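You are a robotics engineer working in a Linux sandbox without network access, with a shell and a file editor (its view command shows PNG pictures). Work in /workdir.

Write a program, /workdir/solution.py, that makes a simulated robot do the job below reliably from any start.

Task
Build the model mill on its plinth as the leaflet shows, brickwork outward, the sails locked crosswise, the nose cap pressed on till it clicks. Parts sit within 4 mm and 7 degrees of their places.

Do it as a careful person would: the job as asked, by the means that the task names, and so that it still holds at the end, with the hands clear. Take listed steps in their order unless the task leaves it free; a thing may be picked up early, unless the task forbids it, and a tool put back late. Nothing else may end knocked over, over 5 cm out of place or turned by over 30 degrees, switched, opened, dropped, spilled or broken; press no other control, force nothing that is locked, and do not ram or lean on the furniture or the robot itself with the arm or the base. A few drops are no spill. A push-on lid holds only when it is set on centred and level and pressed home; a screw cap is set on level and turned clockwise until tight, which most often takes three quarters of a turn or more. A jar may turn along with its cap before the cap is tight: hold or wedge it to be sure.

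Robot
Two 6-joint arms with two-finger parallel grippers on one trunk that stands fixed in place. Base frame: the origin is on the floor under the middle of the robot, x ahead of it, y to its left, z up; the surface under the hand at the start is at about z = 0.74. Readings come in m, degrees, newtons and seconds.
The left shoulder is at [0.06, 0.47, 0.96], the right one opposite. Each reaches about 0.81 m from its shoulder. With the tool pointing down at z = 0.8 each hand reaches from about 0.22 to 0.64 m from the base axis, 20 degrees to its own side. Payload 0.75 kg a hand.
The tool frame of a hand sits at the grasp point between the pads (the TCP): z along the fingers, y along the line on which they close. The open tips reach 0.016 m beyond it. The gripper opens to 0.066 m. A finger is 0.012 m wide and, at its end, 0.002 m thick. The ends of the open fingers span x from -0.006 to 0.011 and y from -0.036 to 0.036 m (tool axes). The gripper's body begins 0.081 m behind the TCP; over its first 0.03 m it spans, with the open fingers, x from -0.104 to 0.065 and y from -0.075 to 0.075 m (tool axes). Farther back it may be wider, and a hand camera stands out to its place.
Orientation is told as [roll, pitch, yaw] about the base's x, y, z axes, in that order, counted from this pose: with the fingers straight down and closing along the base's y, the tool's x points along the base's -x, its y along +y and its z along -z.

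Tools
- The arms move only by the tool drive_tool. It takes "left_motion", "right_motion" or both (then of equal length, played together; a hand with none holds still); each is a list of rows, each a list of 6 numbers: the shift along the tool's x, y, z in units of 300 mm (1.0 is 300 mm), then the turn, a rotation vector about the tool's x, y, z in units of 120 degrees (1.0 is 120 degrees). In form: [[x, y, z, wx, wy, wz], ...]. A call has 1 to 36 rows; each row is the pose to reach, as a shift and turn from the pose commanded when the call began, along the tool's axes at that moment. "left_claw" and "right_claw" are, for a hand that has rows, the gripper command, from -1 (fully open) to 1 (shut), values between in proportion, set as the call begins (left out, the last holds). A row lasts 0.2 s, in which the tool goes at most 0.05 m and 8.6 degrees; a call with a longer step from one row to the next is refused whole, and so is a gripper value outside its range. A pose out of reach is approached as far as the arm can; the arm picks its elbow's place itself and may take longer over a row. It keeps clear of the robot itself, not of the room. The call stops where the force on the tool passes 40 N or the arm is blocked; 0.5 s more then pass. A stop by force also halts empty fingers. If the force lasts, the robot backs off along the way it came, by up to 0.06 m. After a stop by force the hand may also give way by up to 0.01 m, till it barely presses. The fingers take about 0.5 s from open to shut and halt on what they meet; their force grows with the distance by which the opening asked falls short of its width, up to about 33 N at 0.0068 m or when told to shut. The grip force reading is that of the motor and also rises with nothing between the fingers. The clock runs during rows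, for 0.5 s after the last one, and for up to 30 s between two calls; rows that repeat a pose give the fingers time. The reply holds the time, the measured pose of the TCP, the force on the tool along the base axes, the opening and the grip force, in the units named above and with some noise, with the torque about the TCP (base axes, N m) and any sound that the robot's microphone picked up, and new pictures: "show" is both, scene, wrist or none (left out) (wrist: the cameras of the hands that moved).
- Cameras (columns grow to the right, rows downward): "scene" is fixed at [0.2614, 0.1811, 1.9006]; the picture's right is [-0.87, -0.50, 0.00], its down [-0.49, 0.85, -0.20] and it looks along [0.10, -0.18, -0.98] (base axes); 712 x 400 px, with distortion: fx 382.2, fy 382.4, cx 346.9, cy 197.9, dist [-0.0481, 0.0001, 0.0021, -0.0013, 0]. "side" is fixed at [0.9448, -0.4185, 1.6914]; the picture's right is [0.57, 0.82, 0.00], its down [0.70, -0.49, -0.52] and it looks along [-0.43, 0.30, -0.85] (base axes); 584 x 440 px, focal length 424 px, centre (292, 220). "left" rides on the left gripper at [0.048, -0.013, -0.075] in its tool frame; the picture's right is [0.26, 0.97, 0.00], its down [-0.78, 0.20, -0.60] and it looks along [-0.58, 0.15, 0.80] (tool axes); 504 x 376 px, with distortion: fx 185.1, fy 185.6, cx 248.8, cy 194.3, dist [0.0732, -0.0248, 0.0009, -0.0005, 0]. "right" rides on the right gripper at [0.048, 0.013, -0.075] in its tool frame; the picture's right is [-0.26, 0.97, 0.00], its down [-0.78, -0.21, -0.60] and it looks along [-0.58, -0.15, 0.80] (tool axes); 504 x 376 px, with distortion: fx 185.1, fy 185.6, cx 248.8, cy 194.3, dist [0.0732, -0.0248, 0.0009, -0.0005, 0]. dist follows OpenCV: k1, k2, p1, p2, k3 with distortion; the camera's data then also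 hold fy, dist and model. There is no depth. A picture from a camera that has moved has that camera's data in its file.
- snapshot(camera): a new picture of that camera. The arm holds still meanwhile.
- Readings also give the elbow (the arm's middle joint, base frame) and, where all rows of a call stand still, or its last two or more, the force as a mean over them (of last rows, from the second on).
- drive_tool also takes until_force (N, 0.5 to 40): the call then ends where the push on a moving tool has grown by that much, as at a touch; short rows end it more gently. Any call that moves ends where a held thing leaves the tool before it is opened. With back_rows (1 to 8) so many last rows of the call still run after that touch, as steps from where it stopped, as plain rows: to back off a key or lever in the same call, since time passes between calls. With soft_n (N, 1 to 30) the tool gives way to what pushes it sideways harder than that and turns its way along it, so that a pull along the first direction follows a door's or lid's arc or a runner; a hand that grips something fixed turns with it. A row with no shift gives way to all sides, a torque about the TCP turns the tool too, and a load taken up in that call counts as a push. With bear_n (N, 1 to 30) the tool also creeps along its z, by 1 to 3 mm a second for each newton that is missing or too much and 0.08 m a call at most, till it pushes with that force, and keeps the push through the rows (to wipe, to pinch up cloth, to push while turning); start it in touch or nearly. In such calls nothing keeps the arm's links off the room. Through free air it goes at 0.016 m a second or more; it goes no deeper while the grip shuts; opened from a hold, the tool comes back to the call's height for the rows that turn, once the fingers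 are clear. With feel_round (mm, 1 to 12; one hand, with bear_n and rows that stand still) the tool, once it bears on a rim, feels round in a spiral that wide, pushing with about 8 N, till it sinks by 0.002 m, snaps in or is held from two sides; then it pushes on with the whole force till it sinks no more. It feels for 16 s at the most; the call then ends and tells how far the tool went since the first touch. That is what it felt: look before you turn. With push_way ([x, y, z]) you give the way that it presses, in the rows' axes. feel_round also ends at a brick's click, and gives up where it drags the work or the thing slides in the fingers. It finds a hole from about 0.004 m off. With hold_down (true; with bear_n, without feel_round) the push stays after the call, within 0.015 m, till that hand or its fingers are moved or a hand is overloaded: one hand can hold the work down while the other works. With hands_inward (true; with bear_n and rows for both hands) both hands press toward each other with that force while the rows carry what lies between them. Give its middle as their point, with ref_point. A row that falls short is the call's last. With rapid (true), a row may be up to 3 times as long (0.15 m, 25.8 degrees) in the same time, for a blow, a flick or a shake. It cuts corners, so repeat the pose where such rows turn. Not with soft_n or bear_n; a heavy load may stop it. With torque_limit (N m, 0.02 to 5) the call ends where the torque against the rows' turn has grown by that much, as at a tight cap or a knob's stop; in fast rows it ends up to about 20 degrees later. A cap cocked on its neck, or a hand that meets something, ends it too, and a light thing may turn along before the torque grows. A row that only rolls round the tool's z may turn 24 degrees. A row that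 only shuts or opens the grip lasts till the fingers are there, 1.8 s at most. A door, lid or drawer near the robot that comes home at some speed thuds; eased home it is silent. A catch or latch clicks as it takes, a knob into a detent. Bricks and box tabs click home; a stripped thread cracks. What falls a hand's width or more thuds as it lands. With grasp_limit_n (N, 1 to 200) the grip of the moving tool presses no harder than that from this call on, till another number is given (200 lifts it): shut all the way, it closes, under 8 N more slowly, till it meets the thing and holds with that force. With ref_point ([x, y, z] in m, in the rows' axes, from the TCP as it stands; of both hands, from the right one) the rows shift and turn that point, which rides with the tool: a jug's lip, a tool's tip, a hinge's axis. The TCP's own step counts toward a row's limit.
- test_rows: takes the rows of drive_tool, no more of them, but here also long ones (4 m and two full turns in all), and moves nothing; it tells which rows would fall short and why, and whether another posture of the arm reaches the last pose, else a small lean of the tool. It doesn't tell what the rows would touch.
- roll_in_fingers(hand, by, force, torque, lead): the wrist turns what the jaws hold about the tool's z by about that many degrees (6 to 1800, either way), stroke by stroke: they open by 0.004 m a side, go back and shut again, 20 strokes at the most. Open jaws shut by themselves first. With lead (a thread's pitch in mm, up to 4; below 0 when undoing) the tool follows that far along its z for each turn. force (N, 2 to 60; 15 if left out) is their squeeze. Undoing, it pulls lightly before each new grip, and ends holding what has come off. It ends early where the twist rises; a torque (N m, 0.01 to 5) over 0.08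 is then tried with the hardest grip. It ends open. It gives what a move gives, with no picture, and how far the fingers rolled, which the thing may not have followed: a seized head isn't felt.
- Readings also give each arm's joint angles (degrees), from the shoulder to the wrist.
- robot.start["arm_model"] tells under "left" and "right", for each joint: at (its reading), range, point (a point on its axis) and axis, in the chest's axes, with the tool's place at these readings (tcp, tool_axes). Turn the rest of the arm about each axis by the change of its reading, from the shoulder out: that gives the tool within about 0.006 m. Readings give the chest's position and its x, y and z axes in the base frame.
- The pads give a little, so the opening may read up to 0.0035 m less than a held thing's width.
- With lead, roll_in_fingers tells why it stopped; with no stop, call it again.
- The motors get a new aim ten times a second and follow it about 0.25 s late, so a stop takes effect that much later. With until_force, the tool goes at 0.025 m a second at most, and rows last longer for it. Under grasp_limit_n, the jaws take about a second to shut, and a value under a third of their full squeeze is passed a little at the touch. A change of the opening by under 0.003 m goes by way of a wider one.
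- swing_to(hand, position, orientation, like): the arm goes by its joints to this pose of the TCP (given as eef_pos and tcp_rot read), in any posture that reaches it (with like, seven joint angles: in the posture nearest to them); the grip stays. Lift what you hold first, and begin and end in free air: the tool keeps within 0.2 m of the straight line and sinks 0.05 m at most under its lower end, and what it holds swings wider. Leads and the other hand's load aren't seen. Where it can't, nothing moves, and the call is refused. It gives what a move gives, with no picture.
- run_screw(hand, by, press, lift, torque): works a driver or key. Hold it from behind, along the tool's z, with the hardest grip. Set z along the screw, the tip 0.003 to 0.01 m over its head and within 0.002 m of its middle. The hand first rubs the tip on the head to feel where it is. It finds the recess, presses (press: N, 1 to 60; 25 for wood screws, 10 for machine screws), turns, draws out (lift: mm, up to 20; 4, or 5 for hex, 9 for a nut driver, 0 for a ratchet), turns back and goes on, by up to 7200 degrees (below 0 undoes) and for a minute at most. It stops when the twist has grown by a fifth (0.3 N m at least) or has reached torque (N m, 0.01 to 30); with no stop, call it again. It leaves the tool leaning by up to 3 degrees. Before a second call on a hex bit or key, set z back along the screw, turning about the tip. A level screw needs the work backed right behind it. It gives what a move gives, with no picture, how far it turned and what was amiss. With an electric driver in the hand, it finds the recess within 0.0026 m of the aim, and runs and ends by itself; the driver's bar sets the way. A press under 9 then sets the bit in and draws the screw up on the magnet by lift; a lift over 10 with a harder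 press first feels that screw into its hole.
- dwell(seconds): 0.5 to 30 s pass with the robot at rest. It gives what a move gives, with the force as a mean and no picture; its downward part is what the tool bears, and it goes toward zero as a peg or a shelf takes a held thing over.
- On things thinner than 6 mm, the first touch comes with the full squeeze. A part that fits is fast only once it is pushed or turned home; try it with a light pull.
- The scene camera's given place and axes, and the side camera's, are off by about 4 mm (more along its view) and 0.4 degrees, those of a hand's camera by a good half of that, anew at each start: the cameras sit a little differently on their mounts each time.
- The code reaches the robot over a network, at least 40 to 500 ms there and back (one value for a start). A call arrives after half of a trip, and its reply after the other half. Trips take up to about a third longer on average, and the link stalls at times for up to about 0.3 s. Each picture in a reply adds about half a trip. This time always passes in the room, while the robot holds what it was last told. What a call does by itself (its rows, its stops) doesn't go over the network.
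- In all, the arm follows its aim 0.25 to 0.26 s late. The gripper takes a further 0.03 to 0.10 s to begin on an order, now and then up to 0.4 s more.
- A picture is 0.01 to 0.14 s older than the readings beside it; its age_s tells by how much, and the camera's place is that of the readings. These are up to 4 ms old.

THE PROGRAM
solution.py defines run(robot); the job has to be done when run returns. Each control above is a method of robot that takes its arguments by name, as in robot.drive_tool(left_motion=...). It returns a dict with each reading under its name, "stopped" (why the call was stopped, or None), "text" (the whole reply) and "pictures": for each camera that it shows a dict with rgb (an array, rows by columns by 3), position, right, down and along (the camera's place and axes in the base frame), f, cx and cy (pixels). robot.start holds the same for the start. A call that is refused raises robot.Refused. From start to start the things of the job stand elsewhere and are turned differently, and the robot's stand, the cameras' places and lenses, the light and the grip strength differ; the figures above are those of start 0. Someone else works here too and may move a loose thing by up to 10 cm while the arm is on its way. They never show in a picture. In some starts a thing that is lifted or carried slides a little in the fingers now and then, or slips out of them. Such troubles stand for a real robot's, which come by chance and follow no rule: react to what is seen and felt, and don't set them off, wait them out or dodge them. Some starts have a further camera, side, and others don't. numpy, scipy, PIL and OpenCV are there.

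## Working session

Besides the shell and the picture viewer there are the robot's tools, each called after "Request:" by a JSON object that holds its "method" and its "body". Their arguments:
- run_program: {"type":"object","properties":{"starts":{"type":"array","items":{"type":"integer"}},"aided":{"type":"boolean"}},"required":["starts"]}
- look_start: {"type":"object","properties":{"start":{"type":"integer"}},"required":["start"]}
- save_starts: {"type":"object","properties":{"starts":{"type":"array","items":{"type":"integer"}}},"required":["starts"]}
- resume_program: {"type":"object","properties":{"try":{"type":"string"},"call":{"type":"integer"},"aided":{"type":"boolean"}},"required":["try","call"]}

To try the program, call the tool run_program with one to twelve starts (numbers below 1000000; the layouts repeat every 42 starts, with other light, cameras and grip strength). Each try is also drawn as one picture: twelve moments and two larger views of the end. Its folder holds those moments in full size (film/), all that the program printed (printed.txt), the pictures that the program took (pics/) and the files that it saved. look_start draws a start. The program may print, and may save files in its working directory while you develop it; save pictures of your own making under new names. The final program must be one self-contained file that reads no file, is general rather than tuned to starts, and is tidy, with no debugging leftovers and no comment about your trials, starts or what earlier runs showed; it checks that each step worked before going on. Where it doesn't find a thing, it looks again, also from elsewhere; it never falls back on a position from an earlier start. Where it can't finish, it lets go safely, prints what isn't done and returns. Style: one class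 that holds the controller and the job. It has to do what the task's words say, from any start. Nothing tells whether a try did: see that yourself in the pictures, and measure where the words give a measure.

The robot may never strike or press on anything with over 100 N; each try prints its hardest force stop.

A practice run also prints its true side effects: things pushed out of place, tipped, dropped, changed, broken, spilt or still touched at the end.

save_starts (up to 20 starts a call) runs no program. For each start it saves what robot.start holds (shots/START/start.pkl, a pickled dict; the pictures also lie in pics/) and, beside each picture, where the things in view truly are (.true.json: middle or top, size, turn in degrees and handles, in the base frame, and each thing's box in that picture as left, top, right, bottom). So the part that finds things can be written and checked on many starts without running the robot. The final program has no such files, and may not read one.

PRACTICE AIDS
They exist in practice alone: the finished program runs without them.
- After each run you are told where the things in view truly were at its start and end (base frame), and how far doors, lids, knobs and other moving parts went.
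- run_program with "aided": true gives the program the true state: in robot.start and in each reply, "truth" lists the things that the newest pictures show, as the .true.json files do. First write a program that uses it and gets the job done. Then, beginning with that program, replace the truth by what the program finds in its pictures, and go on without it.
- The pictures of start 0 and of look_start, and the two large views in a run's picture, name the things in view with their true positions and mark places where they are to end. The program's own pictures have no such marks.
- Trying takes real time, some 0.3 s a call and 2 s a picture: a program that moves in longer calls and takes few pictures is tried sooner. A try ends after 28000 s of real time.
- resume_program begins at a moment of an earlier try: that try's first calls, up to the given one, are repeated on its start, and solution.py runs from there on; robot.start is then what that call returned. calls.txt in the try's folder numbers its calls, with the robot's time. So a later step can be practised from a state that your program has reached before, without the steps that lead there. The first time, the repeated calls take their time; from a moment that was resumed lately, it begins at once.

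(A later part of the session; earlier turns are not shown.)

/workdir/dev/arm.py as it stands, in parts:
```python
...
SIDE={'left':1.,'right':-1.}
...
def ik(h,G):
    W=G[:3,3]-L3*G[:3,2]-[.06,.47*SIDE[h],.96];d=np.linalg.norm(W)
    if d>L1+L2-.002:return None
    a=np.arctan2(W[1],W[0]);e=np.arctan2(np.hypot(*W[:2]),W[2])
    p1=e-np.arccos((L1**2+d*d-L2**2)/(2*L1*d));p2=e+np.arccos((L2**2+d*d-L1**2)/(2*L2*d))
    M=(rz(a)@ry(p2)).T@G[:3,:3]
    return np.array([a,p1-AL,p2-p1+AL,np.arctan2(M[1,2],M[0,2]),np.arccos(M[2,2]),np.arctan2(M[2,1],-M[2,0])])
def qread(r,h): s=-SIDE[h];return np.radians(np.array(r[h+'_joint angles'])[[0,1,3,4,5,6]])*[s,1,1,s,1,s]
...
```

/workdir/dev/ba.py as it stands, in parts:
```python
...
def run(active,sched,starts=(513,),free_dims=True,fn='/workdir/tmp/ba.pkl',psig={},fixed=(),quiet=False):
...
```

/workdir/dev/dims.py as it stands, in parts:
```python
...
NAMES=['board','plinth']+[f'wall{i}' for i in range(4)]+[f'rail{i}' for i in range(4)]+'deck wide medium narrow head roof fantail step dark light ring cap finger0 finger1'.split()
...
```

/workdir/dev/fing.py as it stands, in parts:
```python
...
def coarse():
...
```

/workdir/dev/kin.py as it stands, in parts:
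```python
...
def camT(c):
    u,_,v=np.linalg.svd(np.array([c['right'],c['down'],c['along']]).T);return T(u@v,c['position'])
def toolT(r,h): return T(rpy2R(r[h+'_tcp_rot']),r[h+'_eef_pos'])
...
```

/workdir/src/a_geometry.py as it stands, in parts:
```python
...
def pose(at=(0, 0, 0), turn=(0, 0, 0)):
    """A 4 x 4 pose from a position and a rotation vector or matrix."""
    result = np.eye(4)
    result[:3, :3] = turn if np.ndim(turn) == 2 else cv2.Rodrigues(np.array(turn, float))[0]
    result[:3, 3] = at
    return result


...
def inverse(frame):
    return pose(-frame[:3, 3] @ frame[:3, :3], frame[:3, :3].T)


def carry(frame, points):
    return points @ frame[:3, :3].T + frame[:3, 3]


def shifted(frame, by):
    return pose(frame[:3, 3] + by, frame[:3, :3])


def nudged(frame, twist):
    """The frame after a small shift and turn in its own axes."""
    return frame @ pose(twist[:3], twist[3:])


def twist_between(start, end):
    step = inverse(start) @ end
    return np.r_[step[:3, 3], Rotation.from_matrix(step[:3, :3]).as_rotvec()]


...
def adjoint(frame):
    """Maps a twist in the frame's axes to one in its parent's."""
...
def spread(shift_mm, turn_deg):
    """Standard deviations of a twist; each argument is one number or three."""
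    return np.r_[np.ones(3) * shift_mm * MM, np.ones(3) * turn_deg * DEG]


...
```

View /workdir/tmp/a.png

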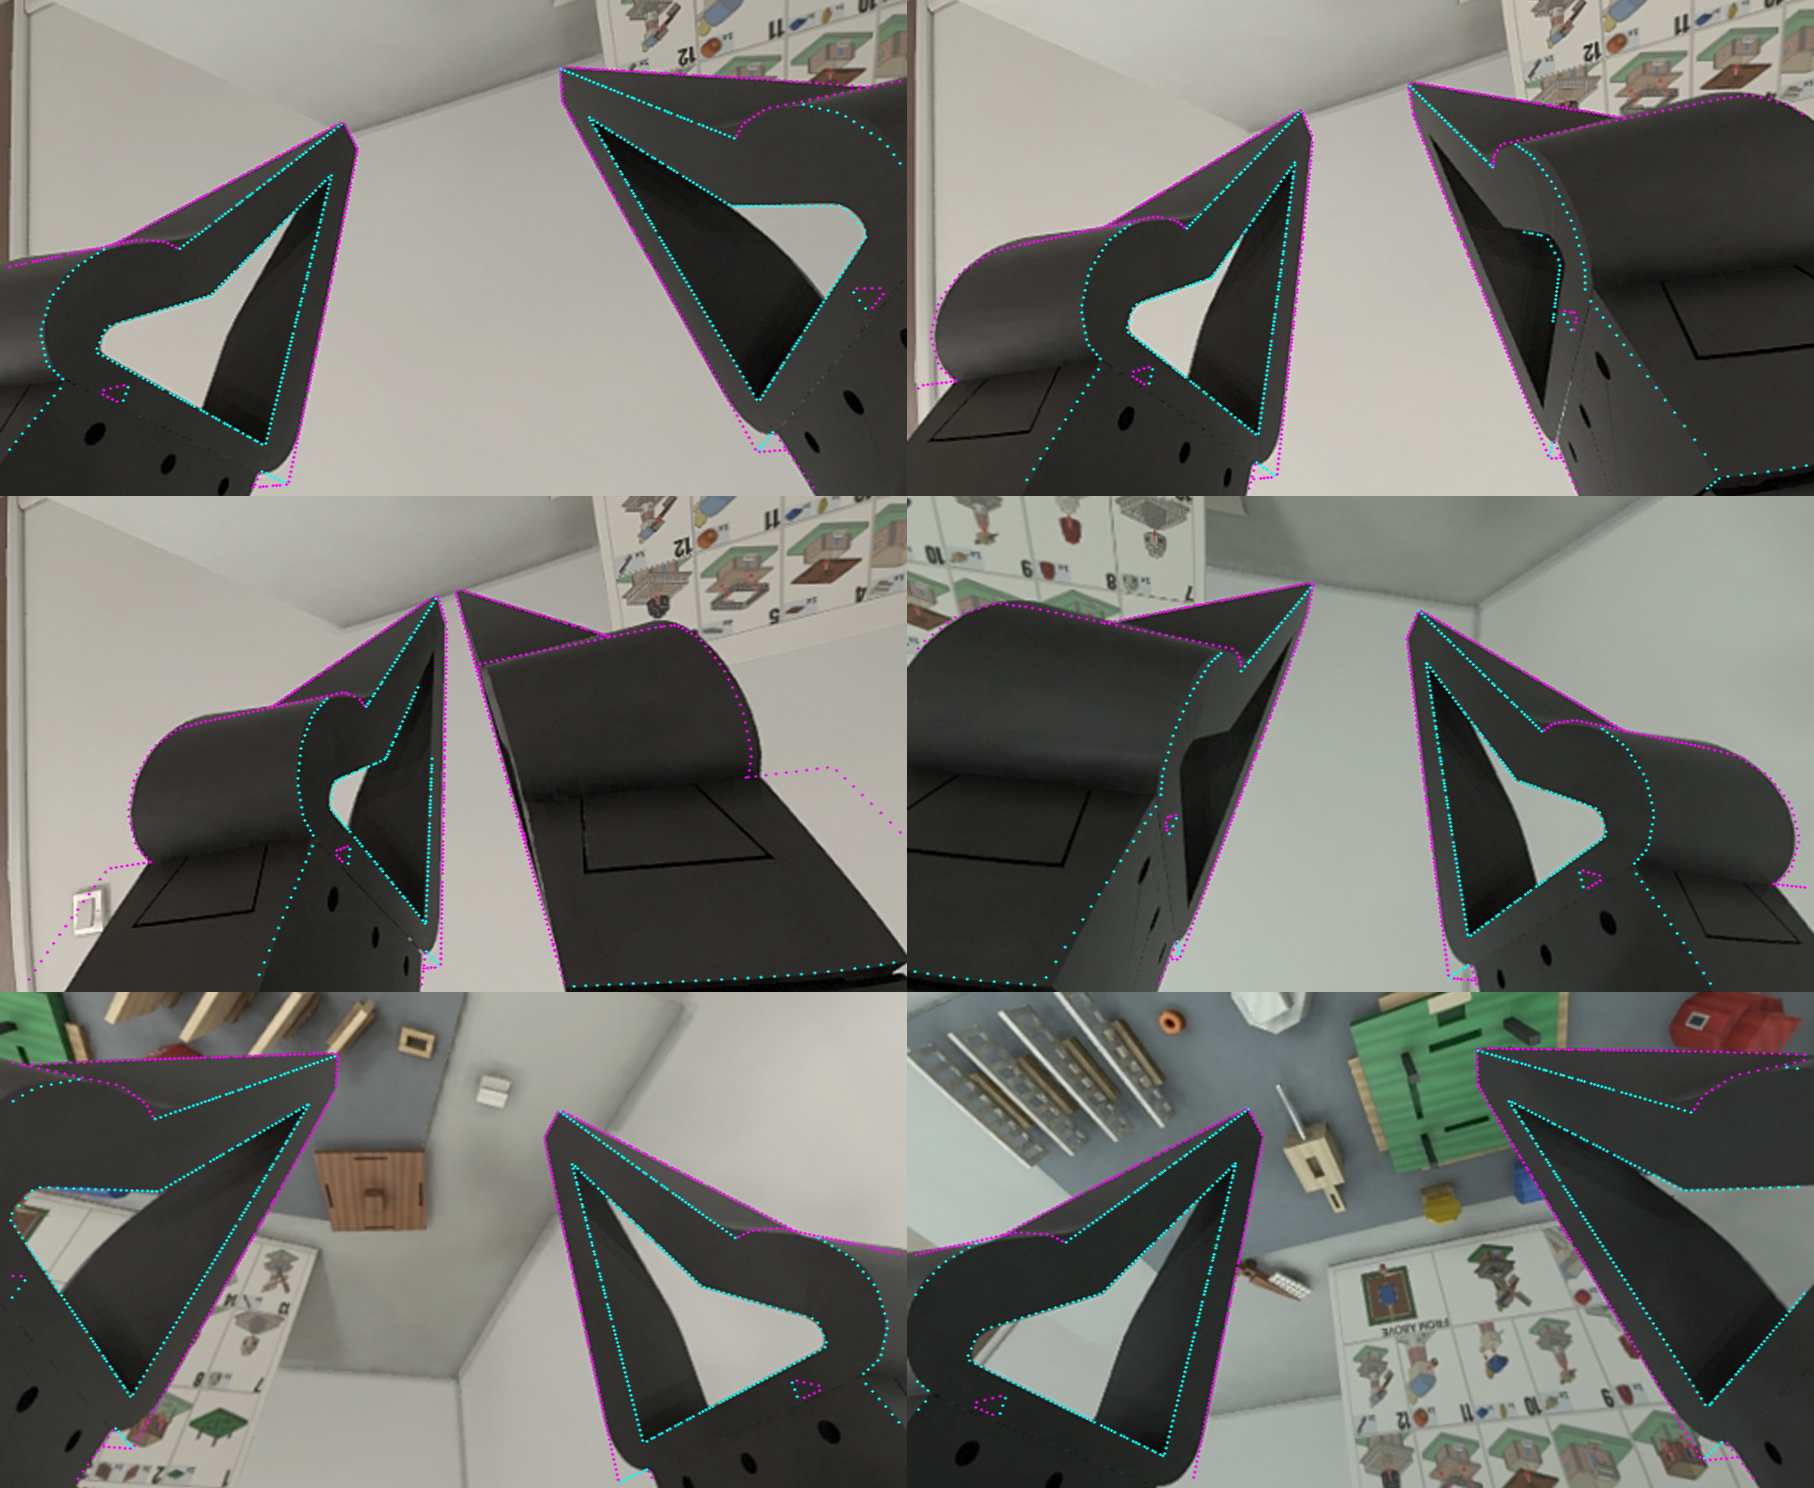

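```bash
cd /workdir/dev; export OMP_NUM_THREADS=1
cat > ../tmp/t.py <<'E'
import sys;sys.path.insert(0,'/workdir/dev')
from ba import *
fn='/workdir/tmp/ba.pkl';pics,P,MT=pickle.load(open(fn,'rb'));m=pickle.load(open('../tmp/mt.pkl','rb'))
MT={k:m[k] for k in MT};pickle.dump((pics,P,MT),open(fn,'wb'))
N=[n for n in NAMES if n not in('finger0','finger1')]
coarse(lambda p:p['start']!=513,N,sig0=spread(4,1.5))
run(N,[(8,3),(6,2),(4,1.5),(4,1),(3,.8),(3,.6),(3,.6)],starts=(513,345,471,177),free_dims=False,quiet=True)
E
time python ../tmp/t.py
cat > ../tmp/e.py <<'E'
import sys;sys.path.insert(0,'/workdir/dev')
from ba import *
import arm as A
pics,P,MT=pickle.load(open('/workdir/tmp/ba.pkl','rb'));out=[]
for p in pics:
    h=p['h'];m=shifted(MT[p['start'],h],-1.3*MM*Z);Tt=p['C']@inverse(m);Tr=A.toolT(p['r'],h)
    w=sum(n*x for n,x in p['w'].values())/sum(n for n,x in p['w'].values())
    out.append(dict(name=p['name'],start=p['start'],h=h,Tt=Tt,Tr=Tr,q=A.qread(p['r'],h),C=p['C'],m=m,H=p['H'],w=w,cmd=p['cmd'],cam=A.camT(p['r']['pictures'][h]),F=p['r'][h+'_wrist_force'],chest=(p['r']['chest position'],p['r']['chest axes'])))
    if p['start']==513 or p['start']==345 and p['name'][:4]!='step':print(p['name'].ljust(13),h[0],f'{w:.2f}',(A.ik(h,Tr)/DEG).round(0),((A.ik(h,Tt)-A.ik(h,Tr))/DEG).round(2))
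pickle.dump(out,open('/workdir/tmp/poses.pkl','wb'));print([o['chest'] for o in out[::40]])
E
python ../tmp/e.py
```

```text
board:0.82/0.25 plinth:0.83/0.23 wall0:0.82/0.33 wall1:0.81/0.33 wall2:0.82/0.33 wall3:0.83/0.30 rail0:0.79/0.34 rail1:0.77/0.39 rail2:0.78/0.37 rail3:0.79/0.36 deck:0.82/0.26 wide:0.80/0.32 medium:0.81/0.31 narrow:0.78/0.35 head:0.81/0.26 roof:0.77/0.26 fantail:0.78/0.40 step:0.81/0.27 dark:0.81/0.35 light:0.82/0.32 ring:0.82/0.39 cap:0.60/0.43
head_r56      r 0.82 [38. 43. 71. -0. 66. 38.] [ 0.05 -0.91  1.31  1.1  -1.68  3.25]
head_r57      r 0.84 [38. 32. 92.  3. 41. -9.] [ 0.13 -0.77  0.87  1.01 -1.28  3.35]
head_r58      r 0.82 [ 36.  38.  82.   9.  56. -59.] [ 0.09 -0.81  1.1   1.03 -1.55  3.16]
head_r59      r 0.81 [40. 41. 75. -5. 64. 87.] [ 0.04 -0.92  1.32  1.08 -1.81  3.35]
fantail_r60   r 0.84 [ 44.  62.  35. -12.  68.  37.] [ 0.09 -2.23  3.93  0.78 -2.97  3.85]
fantail_r61   r 0.84 [40. 52. 56.  3. 48. -7.] [ 0.05 -1.26  2.02  0.98 -2.05  3.31]
fantail_r62   r 0.82 [ 33.  55.  51.  26.  56. -58.] [-0.05 -1.45  2.42  1.44 -2.13  2.48]
medium_r63    r 0.80 [52. 26. 96. -0. 58. 52.] [ 0.2  -0.58  0.62  1.25 -1.37  3.31]
medium_r64    r 0.81 [ 54.  18. 112.  -4.  36.  13.] [ 0.38 -0.6   0.39  0.94 -1.    3.67]
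medium_r65    r 0.82 [ 51.  21. 105.   8.  47. -45.] [ 0.29 -0.64  0.58  1.05 -1.25  3.38]
medium_r66    r 0.82 [ 55.  26.  97.  -6.  58. 102.] [ 0.2  -0.64  0.72  1.16 -1.56  3.43]
medium_r67    r 0.80 [52. 45. 65.  2. 91.  7.] [ 0.15 -0.7   0.9   1.33 -1.45  3.37]
rail_r68      r 0.81 [ 16.   8. 132.  -0.  40.  16.] [-0.46 -0.75  0.85  1.59 -1.39  2.38]
rail_r69      r 0.82 [ 11.   1. 144.  21.  25. -53.] [-0.55 -0.9   0.78  1.61 -0.9   2.11]
rail_r70      r 0.81 [ 10.   6. 136.  16.  38. -92.] [-0.34 -0.78  0.78  1.1  -1.2   2.7 ]
rail_r71      r 0.82 [ 18.   6. 135.  -7.  37.  69.] [-0.33 -0.79  0.71  1.43 -1.26  2.72]
rail_r72      r 0.68 [ 23.  21. 115.  -8.  63. -17.] [-0.21 -0.48  0.02  1.57  0.16  2.8 ]
rail_r73      r 0.80 [  -3.    8.  138.   38.   42. -123.] [-0.68 -0.7   0.73  0.91 -1.06  2.41]
sailA_r74     r 0.81 [20. 29. 99.  0. 52. 20.] [-0.22 -0.74  0.91  1.24 -1.38  2.89]
sailA_r75     r 0.75 [ 18.  22. 114.  13.  32. -37.] [-0.2  -0.64  0.28  1.05 -0.25  3.42]
sailA_r76     r 0.81 [ 17.  26. 105.  13.  47. -82.] [-0.14 -0.77  1.03  1.04 -1.52  2.85]
sailA_r77     r 0.80 [ 22.  27. 104.  -6.  48.  71.] [-0.13 -0.74  1.    0.96 -1.64  3.21]
sailA_r78     r 0.81 [ 25.  44.  75.  -7.  80. -18.] [-0.04 -0.83  1.24  1.06 -1.6   3.25]
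sailB_r79     r 0.83 [16. 62. 37. -0. 82. 15.] [-0.29 -2.49  4.41  1.34 -3.26  2.93]
sailB_r80     r 0.83 [ 14.  47.  67.  10.  54. -36.] [-0.33 -1.01  1.12  1.24 -0.72  2.9 ]
sailB_r81     r 0.79 [ 13.  55.  50.  10.  73. -79.] [-0.18 -1.77  3.05  1.01 -2.57  2.81]
sailB_r82     r 0.82 [17. 56. 48. -4. 74. 62.] [-0.19 -1.68  2.92  0.93 -2.6   3.45]
ring_r83      r 0.81 [ 43.  19. 114.  -0.  47.  44.] [ 0.24 -0.59  0.61  1.24 -1.33  3.39]
ring_r84      r 0.81 [ 52.  13. 126. -22.  34.  69.] [ 0.45 -0.56  0.53  0.86 -1.25  3.96]
ring_r85      r 0.81 [ 43.  17. 117.  -0.  46.  88.] [ 0.19 -0.64  0.67  1.18 -1.47  3.31]
cap_r86       r 0.82 [60. 63. 35. -0. 83. 61.] [ 0.11 -1.53  2.57  1.26 -2.47  3.33]
cap_r87       r 0.81 [ 70.  51.  63. -27.  61.  82.] [ 0.32 -0.65  0.77  0.93 -1.29  3.69]
cap_r88       r 0.80 [62. 43. 76. -1. 42.  3.] [ 0.26 -0.69  0.84  0.97 -1.48  3.48]
plinth_6      l 0.83 [-53.  39.  76.   4.  47. -11.] [-0.57  0.36 -0.55  2.16  0.82  2.61]
plinth_7      l 0.81 [-48.  48.  58. -13.  66.  56.] [-0.57  0.4  -0.7   2.09  0.87  2.51]
plinth_8      l 0.81 [-61.  45.  67.  25.  60. -72.] [-0.54  0.44 -0.66  1.98  0.91  2.81]
plinthfront_9 l 0.80 [-58.  50.  57.   5.  72. -60.] [-0.55  0.51 -0.8   2.04  0.92  2.73]
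roof_10       l 0.82 [-41.  54.  51.   5.  57. -13.] [-0.59  0.33 -0.68  1.97  0.89  2.75]
roof_11       l 0.83 [-33.  50.  62. -24.  47.  50.] [-0.6   0.34 -0.74  2.11  0.87  2.48]
wide_12       l 0.83 [-35.  62.  31.   0.  88. -34.] [-0.58  0.98 -1.99  1.88  1.6   2.72]
wide_13       l 0.84 [-34.  40.  76.  -5.  46.  14.] [-0.61  0.11 -0.24  2.04  0.52  2.53]
wide_14       l 0.81 [-30.  51.  54. -15.  72.  74.] [-0.57  0.49 -1.05  1.99  1.21  2.48]
narrow_15     l 0.80 [-35.  36.  81.  -0.  64. -35.] [-0.59  0.3  -0.61  1.89  0.83  2.62]
narrow_16     l 0.82 [-35.  23. 106.  -6.  33.  14.] [-0.61  0.18 -0.34  2.17  0.68  2.36]
narrow_17     l 0.82 [-31.  31.  92. -17.  55.  79.] [-0.61  0.14 -0.45  1.97  0.66  2.46]
deck_18       l 0.83 [-11.  43.  71.  -0.  67. -10.] [-0.62  0.28 -0.75  1.77  1.02  2.65]
deck_19       l 0.84 [ -6.  32.  94. -19.  41.  52.] [-0.62  0.05 -0.27  1.79  0.61  2.65]
deck_20       l 0.80 [ -5.  42.  75. -16.  67. 101.] [-0.6   0.22 -0.58  1.84  0.78  2.56]
step_21       l 0.83 [-18.  18. 116.  -0.  46. -19.] [-0.63  0.2  -0.54  1.82  0.93  2.54]
step_22       l 0.81 [-13.   8. 134. -27.  23.  56.] [-0.74  0.12 -0.28  2.05  0.48  2.28]
step_23       l 0.81 [-10.  17. 120. -21.  46. 105.] [-0.68  0.09 -0.3   1.9   0.57  2.45]
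wall_24       l 0.81 [-48.  22. 105.   0.  55. -48.] [-0.56  0.29 -0.43  2.07  0.73  2.56]
wall_25       l 0.81 [-50.  10. 125.   4.  26.  -9.] [-0.6   0.32 -0.35  2.44  0.65  2.16]
wall_26       l 0.82 [ -62.   29.   96.   22.   72. -131.] [-0.53  0.44 -0.6   1.98  0.9   2.64]
wall4_27      l 0.82 [-30.   7. 127.  -0.  47. -30.] [-0.64  0.22 -0.44  2.    0.76  2.48]
wall4_28      l 0.82 [-13.  10. 127. -29.  56. 126.] [-0.64  0.19 -0.32  1.72  0.53  2.7 ]
step0_29      l 0.83 [-53.  42.  59.   2.  65.  -8.] [-0.63  0.23 -0.28  2.02  0.61  2.69]
step_31       l 0.83 [-53.  43.  57.   2.  67.  -9.] [-0.59  0.37 -0.52  2.06  0.75  2.65]
step_33       l 0.82 [-53.  43.  57.   0.  65.  -7.] [-0.63  0.39 -0.57  2.09  0.83  2.64]
step_35       l 0.82 [-53.  44.  57.  -0.  64.  -6.] [-0.62  0.46 -0.76  2.11  0.96  2.63]
step_37       l 0.82 [-53.  45.  53.  -0.  68.  -6.] [-0.62  0.36 -0.53  2.04  0.79  2.67]
step_39       l 0.82 [-53.  47.  47.   0.  74.  -6.] [-0.62  0.44 -0.76  2.02  0.93  2.74]
step0_40      l 0.83 [-37.  11. 109.   0.  61. -36.] [-0.68  0.39 -0.62  1.97  0.8   2.58]
step_42       l 0.83 [-37.  11. 110.   0.  62. -37.] [-0.68  0.28 -0.42  1.95  0.63  2.47]
step_44       l 0.83 [-39.  10. 111.   1.  62. -42.] [-0.64  0.26 -0.4   2.03  0.69  2.48]
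step_46       l 0.82 [-39.  10. 110.  -1.  64. -40.] [-0.65  0.28 -0.43  2.02  0.7   2.49]
step_48       l 0.81 [-40.   8. 111.  -1.  65. -42.] [-0.59  0.33 -0.48  1.93  0.76  2.58]
step_50       l 0.81 [-39.   7. 112.  -3.  63. -40.] [-0.61  0.29 -0.44  1.9   0.69  2.63]
step0_53      r 0.82 [53. 43. 59. -2. 66. 10.] [ 0.12 -1.13  1.51  1.06 -1.6   3.47]
step_55       r 0.82 [53. 43. 59. -3. 66.  9.] [ 0.16 -0.99  1.28  0.99 -1.55  3.5 ]
step_57       r 0.83 [53. 45. 53. -1. 70.  9.] [ 0.16 -1.19  1.68  1.02 -1.81  3.48]
step_59       r 0.82 [53. 45. 53. -2. 70. 11.] [ 0.16 -1.15  1.6   1.02 -1.77  3.42]
step_61       r 0.82 [54. 45. 56. -2. 67. 12.] [ 0.12 -0.99  1.31  1.13 -1.59  3.34]
step_63       r 0.82 [53. 44. 59.  0. 65.  9.] [ 0.18 -1.06  1.46  1.07 -1.77  3.38]
step0_64      r 0.81 [ 36.  11. 110.  -0.  60.  36.] [ 0.12 -0.73  0.55  1.2  -1.1   3.32]
step_66       r 0.81 [ 36.  11. 111.   0.  61.  35.] [ 0.17 -0.7   0.51  1.16 -1.06  3.38]
step_68       r 0.82 [ 33.  10. 112.   1.  60.  33.] [ 0.12 -0.68  0.54  1.15 -1.09  3.29]
step_70       r 0.82 [ 32.   9. 111.   3.  63.  31.] [ 0.1  -0.79  0.65  1.13 -1.14  3.3 ]
step_72       r 0.82 [ 31.  14. 107.   3.  63.  30.] [ 0.02 -0.84  0.82  1.19 -1.34  3.21]
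step_74       r 0.82 [ 31.  14. 108.   2.  62.  32.] [ 0.06 -0.76  0.66  1.16 -1.14  3.19]
plinth_6      l 0.82 [-54.  39.  76.   4.  47. -11.] [-0.63  0.41 -0.59  2.35  0.85  2.29]
plinth_7      l 0.80 [-48.  48.  58. -13.  66.  56.] [-0.6   0.32 -0.5   2.15  0.62  2.38]
plinth_8      l 0.80 [-62.  45.  67.  25.  60. -73.] [-0.58  0.6  -0.86  2.13  1.12  2.56]
plinthfront_9 l 0.78 [-58.  50.  57.   5.  72. -60.] [-0.51  0.57 -0.89  2.04  1.04  2.61]
roof_10       l 0.81 [-41.  54.  50.   4.  57. -13.] [-0.67  0.4  -0.78  2.26  0.93  2.4 ]
roof_11       l 0.81 [-33.  49.  63. -24.  47.  50.] [-0.65  0.29 -0.61  2.25  0.67  2.28]
wide_12       l 0.82 [-35.  63.  30.  -0.  89. -34.] [-0.64  1.34 -2.7   2.02  2.02  2.55]
wide_13       l 0.83 [-34.  40.  76.  -5.  46.  14.] [-0.75  0.13 -0.28  2.42  0.54  1.98]
wide_14       l 0.78 [-30.  52.  53. -15.  72.  74.] [-0.61  0.27 -0.59  1.98  0.71  2.35]
narrow_15     l 0.78 [-35.  36.  81.   0.  64. -35.] [-0.62  0.38 -0.74  2.05  0.93  2.41]
narrow_16     l 0.81 [-35.  23. 106.  -6.  33.  15.] [-0.64  0.19 -0.3   2.36  0.53  2.06]
narrow_17     l 0.80 [-31.  31.  91. -17.  55.  79.] [-0.63  0.11 -0.22  2.    0.37  2.41]
deck_18       l 0.82 [-11.  43.  71.  -0.  66. -11.] [-0.69  0.27 -0.74  2.    0.99  2.46]
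deck_19       l 0.84 [ -6.  32.  95. -20.  40.  53.] [-0.67 -0.   -0.13  1.86  0.34  2.44]
deck_20       l 0.77 [ -5.  42.  75. -16.  66. 102.] [-0.61  0.11 -0.39  1.76  0.63  2.44]
wall_24       l 0.78 [-48.  21. 105.  -0.  55. -48.] [-0.58  0.41 -0.59  2.18  0.9   2.3 ]
wall_25       l 0.79 [-51.  10. 125.   5.  26. -10.] [-0.66  0.37 -0.46  2.82  0.83  1.59]
wall_26       l 0.80 [ -62.   28.   96.   22.   71. -131.] [-0.51  0.49 -0.66  1.93  0.96  2.55]
wall4_27      l 0.82 [-30.   7. 127.  -0.  47. -30.] [-0.72  0.35 -0.5   2.13  0.77  2.14]
wall4_28      l 0.81 [-13.  10. 127. -29.  56. 126.] [-0.66  0.12 -0.2   1.66  0.33  2.64]
[([0.0, 0.0001, 0.96], [[1.0, 0.0, 0.0], [0.0, 1.0, 0.0], [0.0, 0.0, 1.0]]), ([0.0, 0.0001, 0.96], [[1.0, 0.0, 0.0], [0.0, 1.0, 0.0], [0.0, 0.0, 1.0]]), ([-0.0, -0.0, 0.9601], [[1.0, 0.0, 0.0], [0.0, 1.0, 0.0], [0.0, 0.0, 1.0]]), ([-0.0, -0.0, 0.9601], [[1.0, 0.0, 0.0], [0.0, 1.0, 0.0], [0.0, 0.0, 1.0]]), ([0.0001, 0.0, 0.9599], [[1.0, 0.0, 0.0], [0.0, 1.0, 0.0], [0.0, 0.0, 1.0]]), ([0.0002, 0.0, 0.96], [[1.0, 0.0, 0.0], [0.0, 1.0, 0.0], [0.0, 0.0, 1.0]])]
real	2m14.472s
user	2m8.698s
sys	0m5.676s
```

```bash
cd /workdir/dev; export OMP_NUM_THREADS=1; cat > ../tmp/e2.py <<'E'
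import sys;sys.path.insert(0,'/workdir/dev')
from ba import *
import arm as A
from scipy.optimize import least_squares
O=pickle.load(open('/workdir/tmp/poses.pkl','rb'))
O=[o for o in O if not(o['start']==513 and o['name'] in('rail_r72','sailA_r75','sailB_r80'))]
def chain(h,q,L=np.zeros((6,6))):
    F=pose([.06,.47*A.SIDE[h],.96]);Fs=[]
    for off,ax,a,l in zip([(0,0,0),(0,0,0),(.05955,0,.3),(0,0,.3),(0,0,0),(0,0,0)],[Z,Y,Y,Z,Y,Z],q,L):
        F=nudged(F@pose(off),l)@pose(turn=ax*a);Fs.append(F)
    return F@pose(Z*.1998),Fs
def torque(h,q):
    T,Fs=chain(h,q);com=[(1,.79,carry(Fs[1],np.array([.01,0,.2]))),(2,.32,carry(Fs[2],Z*.1)),(3,.41,carry(Fs[2],Z*.25)),(4,.12,carry(Fs[4],Z*.047)),(5,.6,carry(Fs[5],np.array([-.015,0,.115])))]
    return np.array([sum(np.cross(c-Fs[j][:3,3],-Z*9.81*m)@Fs[j][:3,:3]@ax for k,m,c in com if k>=j) for j,ax in enumerate([Z,Y,Y,Z,Y,Z])])
for o in O:o['qi']=A.ik(o['h'],o['Tr']);o['tau']=torque(o['h'],o['qi'])
print(np.std([o['qi']-o['q'] for o in O if o['h']=='left'],0)/DEG,np.mean([o['qi']-o['q'] for o in O if o['h']=='left'],0)/DEG)
for name,sig in(('off',[3,0,0,0,0,0]),('off+comp',[3,0,0,1,0,0]),('off+baseT',[3,5,0,0,0,0]),('off+base',[3,5,1,0,0,0]),('off+base+comp',[3,5,1,1,0,0]),('off+comp+len',[3,0,0,1,3,0]),('all',[3,5,1,1,3,.3])):
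  print('==',name)
  for k in sorted({(o['start'],o['h']) for o in O}):
    if name!='off+base+comp' and k[0]!=513:continue
    U=[o for o in O if (o['start'],o['h'])==k and o['w']>.74]
    def res(x):
        L=np.zeros((6,6));L[0]=x[6:12]*spread(sig[1],sig[2]);L[1:]=x[24:].reshape(5,6)*spread(sig[4],sig[5])
        return [twist_between(o['C'],nudged(chain(k[1],o['qi']+x[:6]*sig[0]*DEG+x[12:18]*sig[3]*DEG*o['tau'],L)[0]@o['m'],x[18:24]*spread(.4,.25))) for o in U]
    def f(x): return np.r_[np.concatenate([r/spread(.3,.12) for r in res(x)]),x]
    r=least_squares(f,np.zeros(54),loss='soft_l1',max_nfev=8);x=r.x;R=np.array([adjoint(o['m'])@t for o,t in zip(U,res(x))])/spread(1,1)
    print(k,len(U),'rms',(1.48*np.median(np.abs(R),0)).round(2),'max',np.abs(R).max(0).round(1));print('    off',(x[:6]*sig[0]).round(2),'base',(x[6:12]*spread(sig[1],sig[2])/spread(1,1)).round(2),'comp',(x[13:17]*sig[3]).round(2))
E
python ../tmp/e2.py
```

```text
[0.0366 0.0413 0.0731 0.0634 0.0713 0.0651] [-0.0001 -0.0129  0.0239 -0.001  -0.0299 -0.0342]
== off
(513, 'left') 35 rms [0.31 0.44 0.67 0.08 0.08 0.08] max [0.7 0.9 1.4 0.2 0.2 0.1]
    off [-0.56  0.24 -0.42  1.88  0.71  2.61] base [ 0.  0.  0.  0. -0. -0.] comp [ 0.  0. -0.  0.]
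(513, 'right') 42 rms [0.86 1.1  0.73 0.12 0.09 0.07] max [2.5 4.8 1.5 0.3 0.2 0.4]
    off [ 0.06 -0.51  0.61  1.04 -1.33  3.26] base [ 0. -0.  0. -0.  0. -0.] comp [-0. -0.  0. -0.]
== off+comp
(513, 'left') 35 rms [0.3  0.38 0.67 0.07 0.06 0.09] max [0.7 0.9 1.4 0.2 0.2 0.1]
    off [-0.56  0.23 -0.44  1.89  0.69  2.6 ] base [-0. -0. -0. -0. -0. -0.] comp [ 0.    0.01 -0.35  0.03]
(513, 'right') 42 rms [0.94 1.07 0.82 0.16 0.18 0.2 ] max [2.9 4.6 1.5 0.2 0.3 0.2]
    off [ 0.07 -0.85  0.49  1.08 -1.36  3.39] base [-0. -0. -0. -0.  0.  0.] comp [0.02 0.08 0.92 0.31]
== off+baseT
(513, 'left') 35 rms [0.37 0.25 0.59 0.08 0.08 0.08] max [0.8 0.7 1.1 0.2 0.2 0.1]
    off [-0.59  0.09 -0.1   1.88  0.59  2.63] base [ 1.29 -0.77  0.25  0.   -0.    0.  ] comp [-0. -0.  0.  0.]
(513, 'right') 42 rms [0.47 0.64 0.44 0.07 0.08 0.06] max [1.5 1.4 0.9 0.3 0.2 0.3]
    off [-0.08 -0.08 -0.24  1.1  -0.96  3.12] base [-4.22 -1.55  0.04  0.    0.   -0.  ] comp [ 0.  0. -0. -0.]
== off+base
(513, 'left') 35 rms [0.23 0.22 0.12 0.04 0.05 0.05] max [0.6 0.6 0.5 0.2 0.1 0.1]
    off [-0.51  0.27 -0.14  1.7   0.66  2.72] base [ 1.05 -0.73 -0.32  0.05 -0.35 -0.06] comp [-0.  0.  0. -0.]
(513, 'right') 42 rms [0.42 0.57 0.45 0.07 0.08 0.07] max [1.9 1.9 0.8 0.3 0.2 0.3]
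    off [-0.07 -0.25 -0.04  1.1  -1.    3.13] base [-3.43 -1.09 -0.06 -0.01  0.03 -0.01] comp [0. 0. 0. 0.]
== off+base+comp
(177, 'left') 35 rms [0.26 0.12 0.14 0.06 0.07 0.06] max [0.6 0.4 0.4 0.2 0.1 0.2]
    off [-0.52  0.29 -0.08  1.69  0.69  2.7 ] base [ 1.29 -0.83 -0.6   0.03 -0.38 -0.06] comp [ 0.   -0.02  0.01  0.08]
(177, 'right') 12 rms [0.36 2.71 0.5  1.24 1.02 5.52] max [1.1 2.4 0.8 1.  0.9 3.8]
    off [ 0.49 -0.08 -0.11  0.31 -0.14  0.62] base [-0.29  0.18 -0.02 -0.02 -0.02  0.05] comp [-0.01 -0.02  0.   -0.  ]
(345, 'left') 35 rms [0.43 0.27 0.52 0.16 0.12 0.08] max [0.6 0.5 1.1 0.5 0.3 0.2]
    off [-0.56  0.32 -0.13  1.85  0.8   2.49] base [ 1.06 -0.68  0.09  0.17 -0.18 -0.06] comp [-0.03 -0.04 -0.03  0.01]
(345, 'right') 12 rms [2.34 0.91 2.35 1.32 1.27 2.02] max [1.9 2.1 2.3 1.1 1.1 1.5]
    off [ 0.25 -0.22  0.02  0.68 -0.42  2.34] base [-0.99  0.05 -0.2  -0.08 -0.09  0.03] comp [-0.01  0.08  0.    0.  ]
(471, 'left') 35 rms [0.16 0.2  0.18 0.05 0.03 0.06] max [0.8 0.6 0.3 0.1 0.2 0.1]
    off [-0.53  0.27 -0.17  1.73  0.65  2.67] base [ 1.17 -0.89 -0.18  0.1  -0.29 -0.06] comp [-0.01  0.01 -0.02  0.07]
(471, 'right') 12 rms [0.6  0.41 0.22 0.66 0.66 0.74] max [0.6 1.2 0.4 0.6 0.6 0.6]
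    off [ 0.06 -0.21 -0.04  0.95 -0.45  2.96] base [-1.07  0.05 -0.18 -0.07 -0.09  0.01] comp [-0.03  0.05  0.   -0.  ]
(513, 'left') 35 rms [0.2  0.22 0.14 0.04 0.05 0.05] max [0.6 0.6 0.5 0.2 0.1 0.1]
    off [-0.51  0.32 -0.15  1.69  0.63  2.72] base [ 1.02 -0.71 -0.14  0.05 -0.35 -0.06] comp [-0.    0.01 -0.01  0.09]
(513, 'right') 42 rms [0.99 0.83 0.63 0.08 0.17 0.06] max [2.4 2.6 1.  0.3 0.3 0.3]
    off [-0.06 -0.51  0.07  1.06 -1.17  3.19] base [-2.58 -0.46 -0.2   0.01 -0.03 -0.01] comp [ 0.01  0.05  0.02 -0.  ]
== off+comp+len
(513, 'left') 35 rms [0.27 0.41 0.5  0.07 0.06 0.08] max [0.7 0.9 1.2 0.2 0.2 0.2]
    off [-0.46  0.05 -0.34  1.91  0.68  2.71] base [ 0.  0. -0.  0. -0. -0.] comp [ 0.    0.05 -0.18  0.06]
(513, 'right') 42 rms [0.78 1.1  0.58 0.06 0.12 0.06] max [4.  3.8 1.3 0.3 0.2 0.3]
    off [ 0.06 -0.44  0.17  1.1  -1.15  3.25] base [-0. -0. -0. -0. -0.  0.] comp [ 0.02 -0.01  0.06  0.02]
== all
(513, 'left') 35 rms [0.2  0.19 0.13 0.05 0.05 0.05] max [0.5 0.6 0.6 0.1 0.1 0.1]
    off [-0.52  0.18 -0.16  1.68  0.61  2.63] base [ 0.9  -0.56 -0.08  0.11 -0.27 -0.06] comp [-0.    0.02 -0.02  0.04]
(513, 'right') 42 rms [0.39 0.74 0.34 0.07 0.1  0.06] max [2.6 2.  0.7 0.3 0.2 0.3]
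    off [-0.12 -0.25 -0.08  1.07 -0.92  3.  ] base [-2.8  -0.67 -0.15  0.02  0.07 -0.01] comp [ 0.01 -0.04  0.04  0.02]
```

```bash
cd /workdir/dev; export OMP_NUM_THREADS=1; sed -i "s/r=least_squares(f,np.zeros(54),loss='soft_l1',max_nfev=8)/r=least_squares(f,np.zeros(54),method='lm',max_nfev=230)/; s/('off',\[3,0,0,0,0,0\]),('off+comp',\[3,0,0,1,0,0\]),('off+baseT',\[3,5,0,0,0,0\]),//" ../tmp/e2.py; python ../tmp/e2.py
```

```text
[0.0366 0.0413 0.0731 0.0634 0.0713 0.0651] [-0.0001 -0.0129  0.0239 -0.001  -0.0299 -0.0342]
== off+base
(513, 'left') 35 rms [0.17 0.21 0.13 0.03 0.04 0.04] max [0.5 0.5 0.4 0.2 0.1 0.1]
    off [-0.51  0.34 -0.12  1.69  0.64  2.69] base [ 1.15 -0.67 -0.84 -0.01 -0.42 -0.06] comp [0. 0. 0. 0.]
(513, 'right') 42 rms [0.23 0.16 0.22 0.05 0.06 0.06] max [1.  0.8 0.6 0.2 0.2 0.2]
    off [-0.25 -0.03 -0.57  0.96 -0.84  3.08] base [-6.1  -1.07 -1.04 -0.    0.09 -0.03] comp [0. 0. 0. 0.]
== off+base+comp
(177, 'left') 35 rms [0.2  0.16 0.18 0.07 0.05 0.05] max [0.6 0.4 0.3 0.2 0.1 0.1]
    off [-0.53  0.15 -0.04  1.7   0.69  2.65] base [ 1.41 -0.79 -1.41  0.04 -0.37 -0.06] comp [ 0.01 -0.02 -0.11 -0.02]
(177, 'right') 12 rms [0.26 0.18 0.18 0.04 0.03 0.04] max [0.6 0.4 0.3 0.1 0.1 0.1]
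    off [-0.46  0.52 -1.87  0.88 -0.85  3.04] base [-9.   -0.34  1.   -0.16  0.33 -0.05] comp [-0.07  0.28 -0.04 -0.01]
(345, 'left') 35 rms [0.23 0.19 0.15 0.05 0.05 0.06] max [0.4 0.5 0.4 0.1 0.1 0.2]
    off [-0.51  0.29 -0.19  1.71  0.65  2.51] base [ 1.11 -0.7  -1.15  0.   -0.42 -0.06] comp [ 0.    0.03 -0.04  0.01]
(345, 'right') 12 rms [0.19 0.2  0.17 0.03 0.05 0.03] max [1.  0.8 0.5 0.1 0.1 0.1]
    off [-0.37  0.17 -1.9   1.02 -1.02  2.87] base [-7.35 -0.48  0.44 -0.13  0.37 -0.04] comp [-0.06  0.4   0.07 -0.07]
(471, 'left') 35 rms [0.22 0.12 0.17 0.04 0.03 0.06] max [0.7 0.5 0.3 0.1 0.1 0.1]
    off [-0.53  0.2  -0.12  1.7   0.68  2.61] base [ 1.4  -0.67 -0.98  0.06 -0.36 -0.06] comp [ 0.   -0.01 -0.07  0.01]
(471, 'right') 12 rms [0.17 0.09 0.19 0.02 0.04 0.05] max [0.4 0.5 0.2 0.  0.1 0.1]
    off [-0.22  0.22 -1.7   0.99 -0.81  3.11] base [-5.66 -0.81  0.02  0.09  0.13 -0.02] comp [-0.04  0.38  0.29 -0.44]
(513, 'left') 35 rms [0.15 0.22 0.13 0.04 0.05 0.05] max [0.5 0.5 0.4 0.2 0.1 0.1]
    off [-0.51  0.33 -0.13  1.69  0.64  2.69] base [ 1.15 -0.68 -0.82 -0.   -0.41 -0.06] comp [-0.    0.   -0.05  0.04]
(513, 'right') 42 rms [0.17 0.19 0.19 0.05 0.06 0.05] max [0.6 0.5 0.5 0.3 0.1 0.2]
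    off [-0.24  0.06 -0.37  0.98 -0.83  3.06] base [-6.23 -1.29 -0.68 -0.02  0.08 -0.03] comp [ 0.   -0.1  -0.11  0.18]
== off+comp+len
(513, 'left') 35 rms [0.17 0.36 0.38 0.06 0.08 0.08] max [0.6 0.9 1.  0.2 0.2 0.1]
    off [-0.47 -0.5   0.44  1.9   0.71  2.69] base [0. 0. 0. 0. 0. 0.] comp [ 0.04 -0.13 -0.36 -0.05]
(513, 'right') 42 rms [0.61 0.91 0.23 0.06 0.07 0.05] max [2.3 3.2 0.8 0.3 0.2 0.3]
    off [ 0.09  0.03 -0.26  1.01 -0.9   3.44] base [0. 0. 0. 0. 0. 0.] comp [ 0.01 -0.11 -0.22  0.13]
== all
(513, 'left') 35 rms [0.15 0.14 0.09 0.04 0.06 0.04] max [0.5 0.5 0.5 0.2 0.1 0.1]
    off [-0.48  0.14  0.12  1.66  0.62  2.67] base [ 0.88 -0.63 -1.94 -0.01 -0.45 -0.05] comp [ 0.02 -0.06 -0.08 -0.15]
(513, 'right') 42 rms [0.17 0.15 0.2  0.05 0.05 0.06] max [0.5 0.5 0.4 0.3 0.2 0.2]
    off [-0.1   0.08 -0.54  0.99 -0.79  3.06] base [-6.18 -0.86 -0.7  -0.01  0.06 -0.01] comp [-0.   -0.04 -0.26 -0.01]
```

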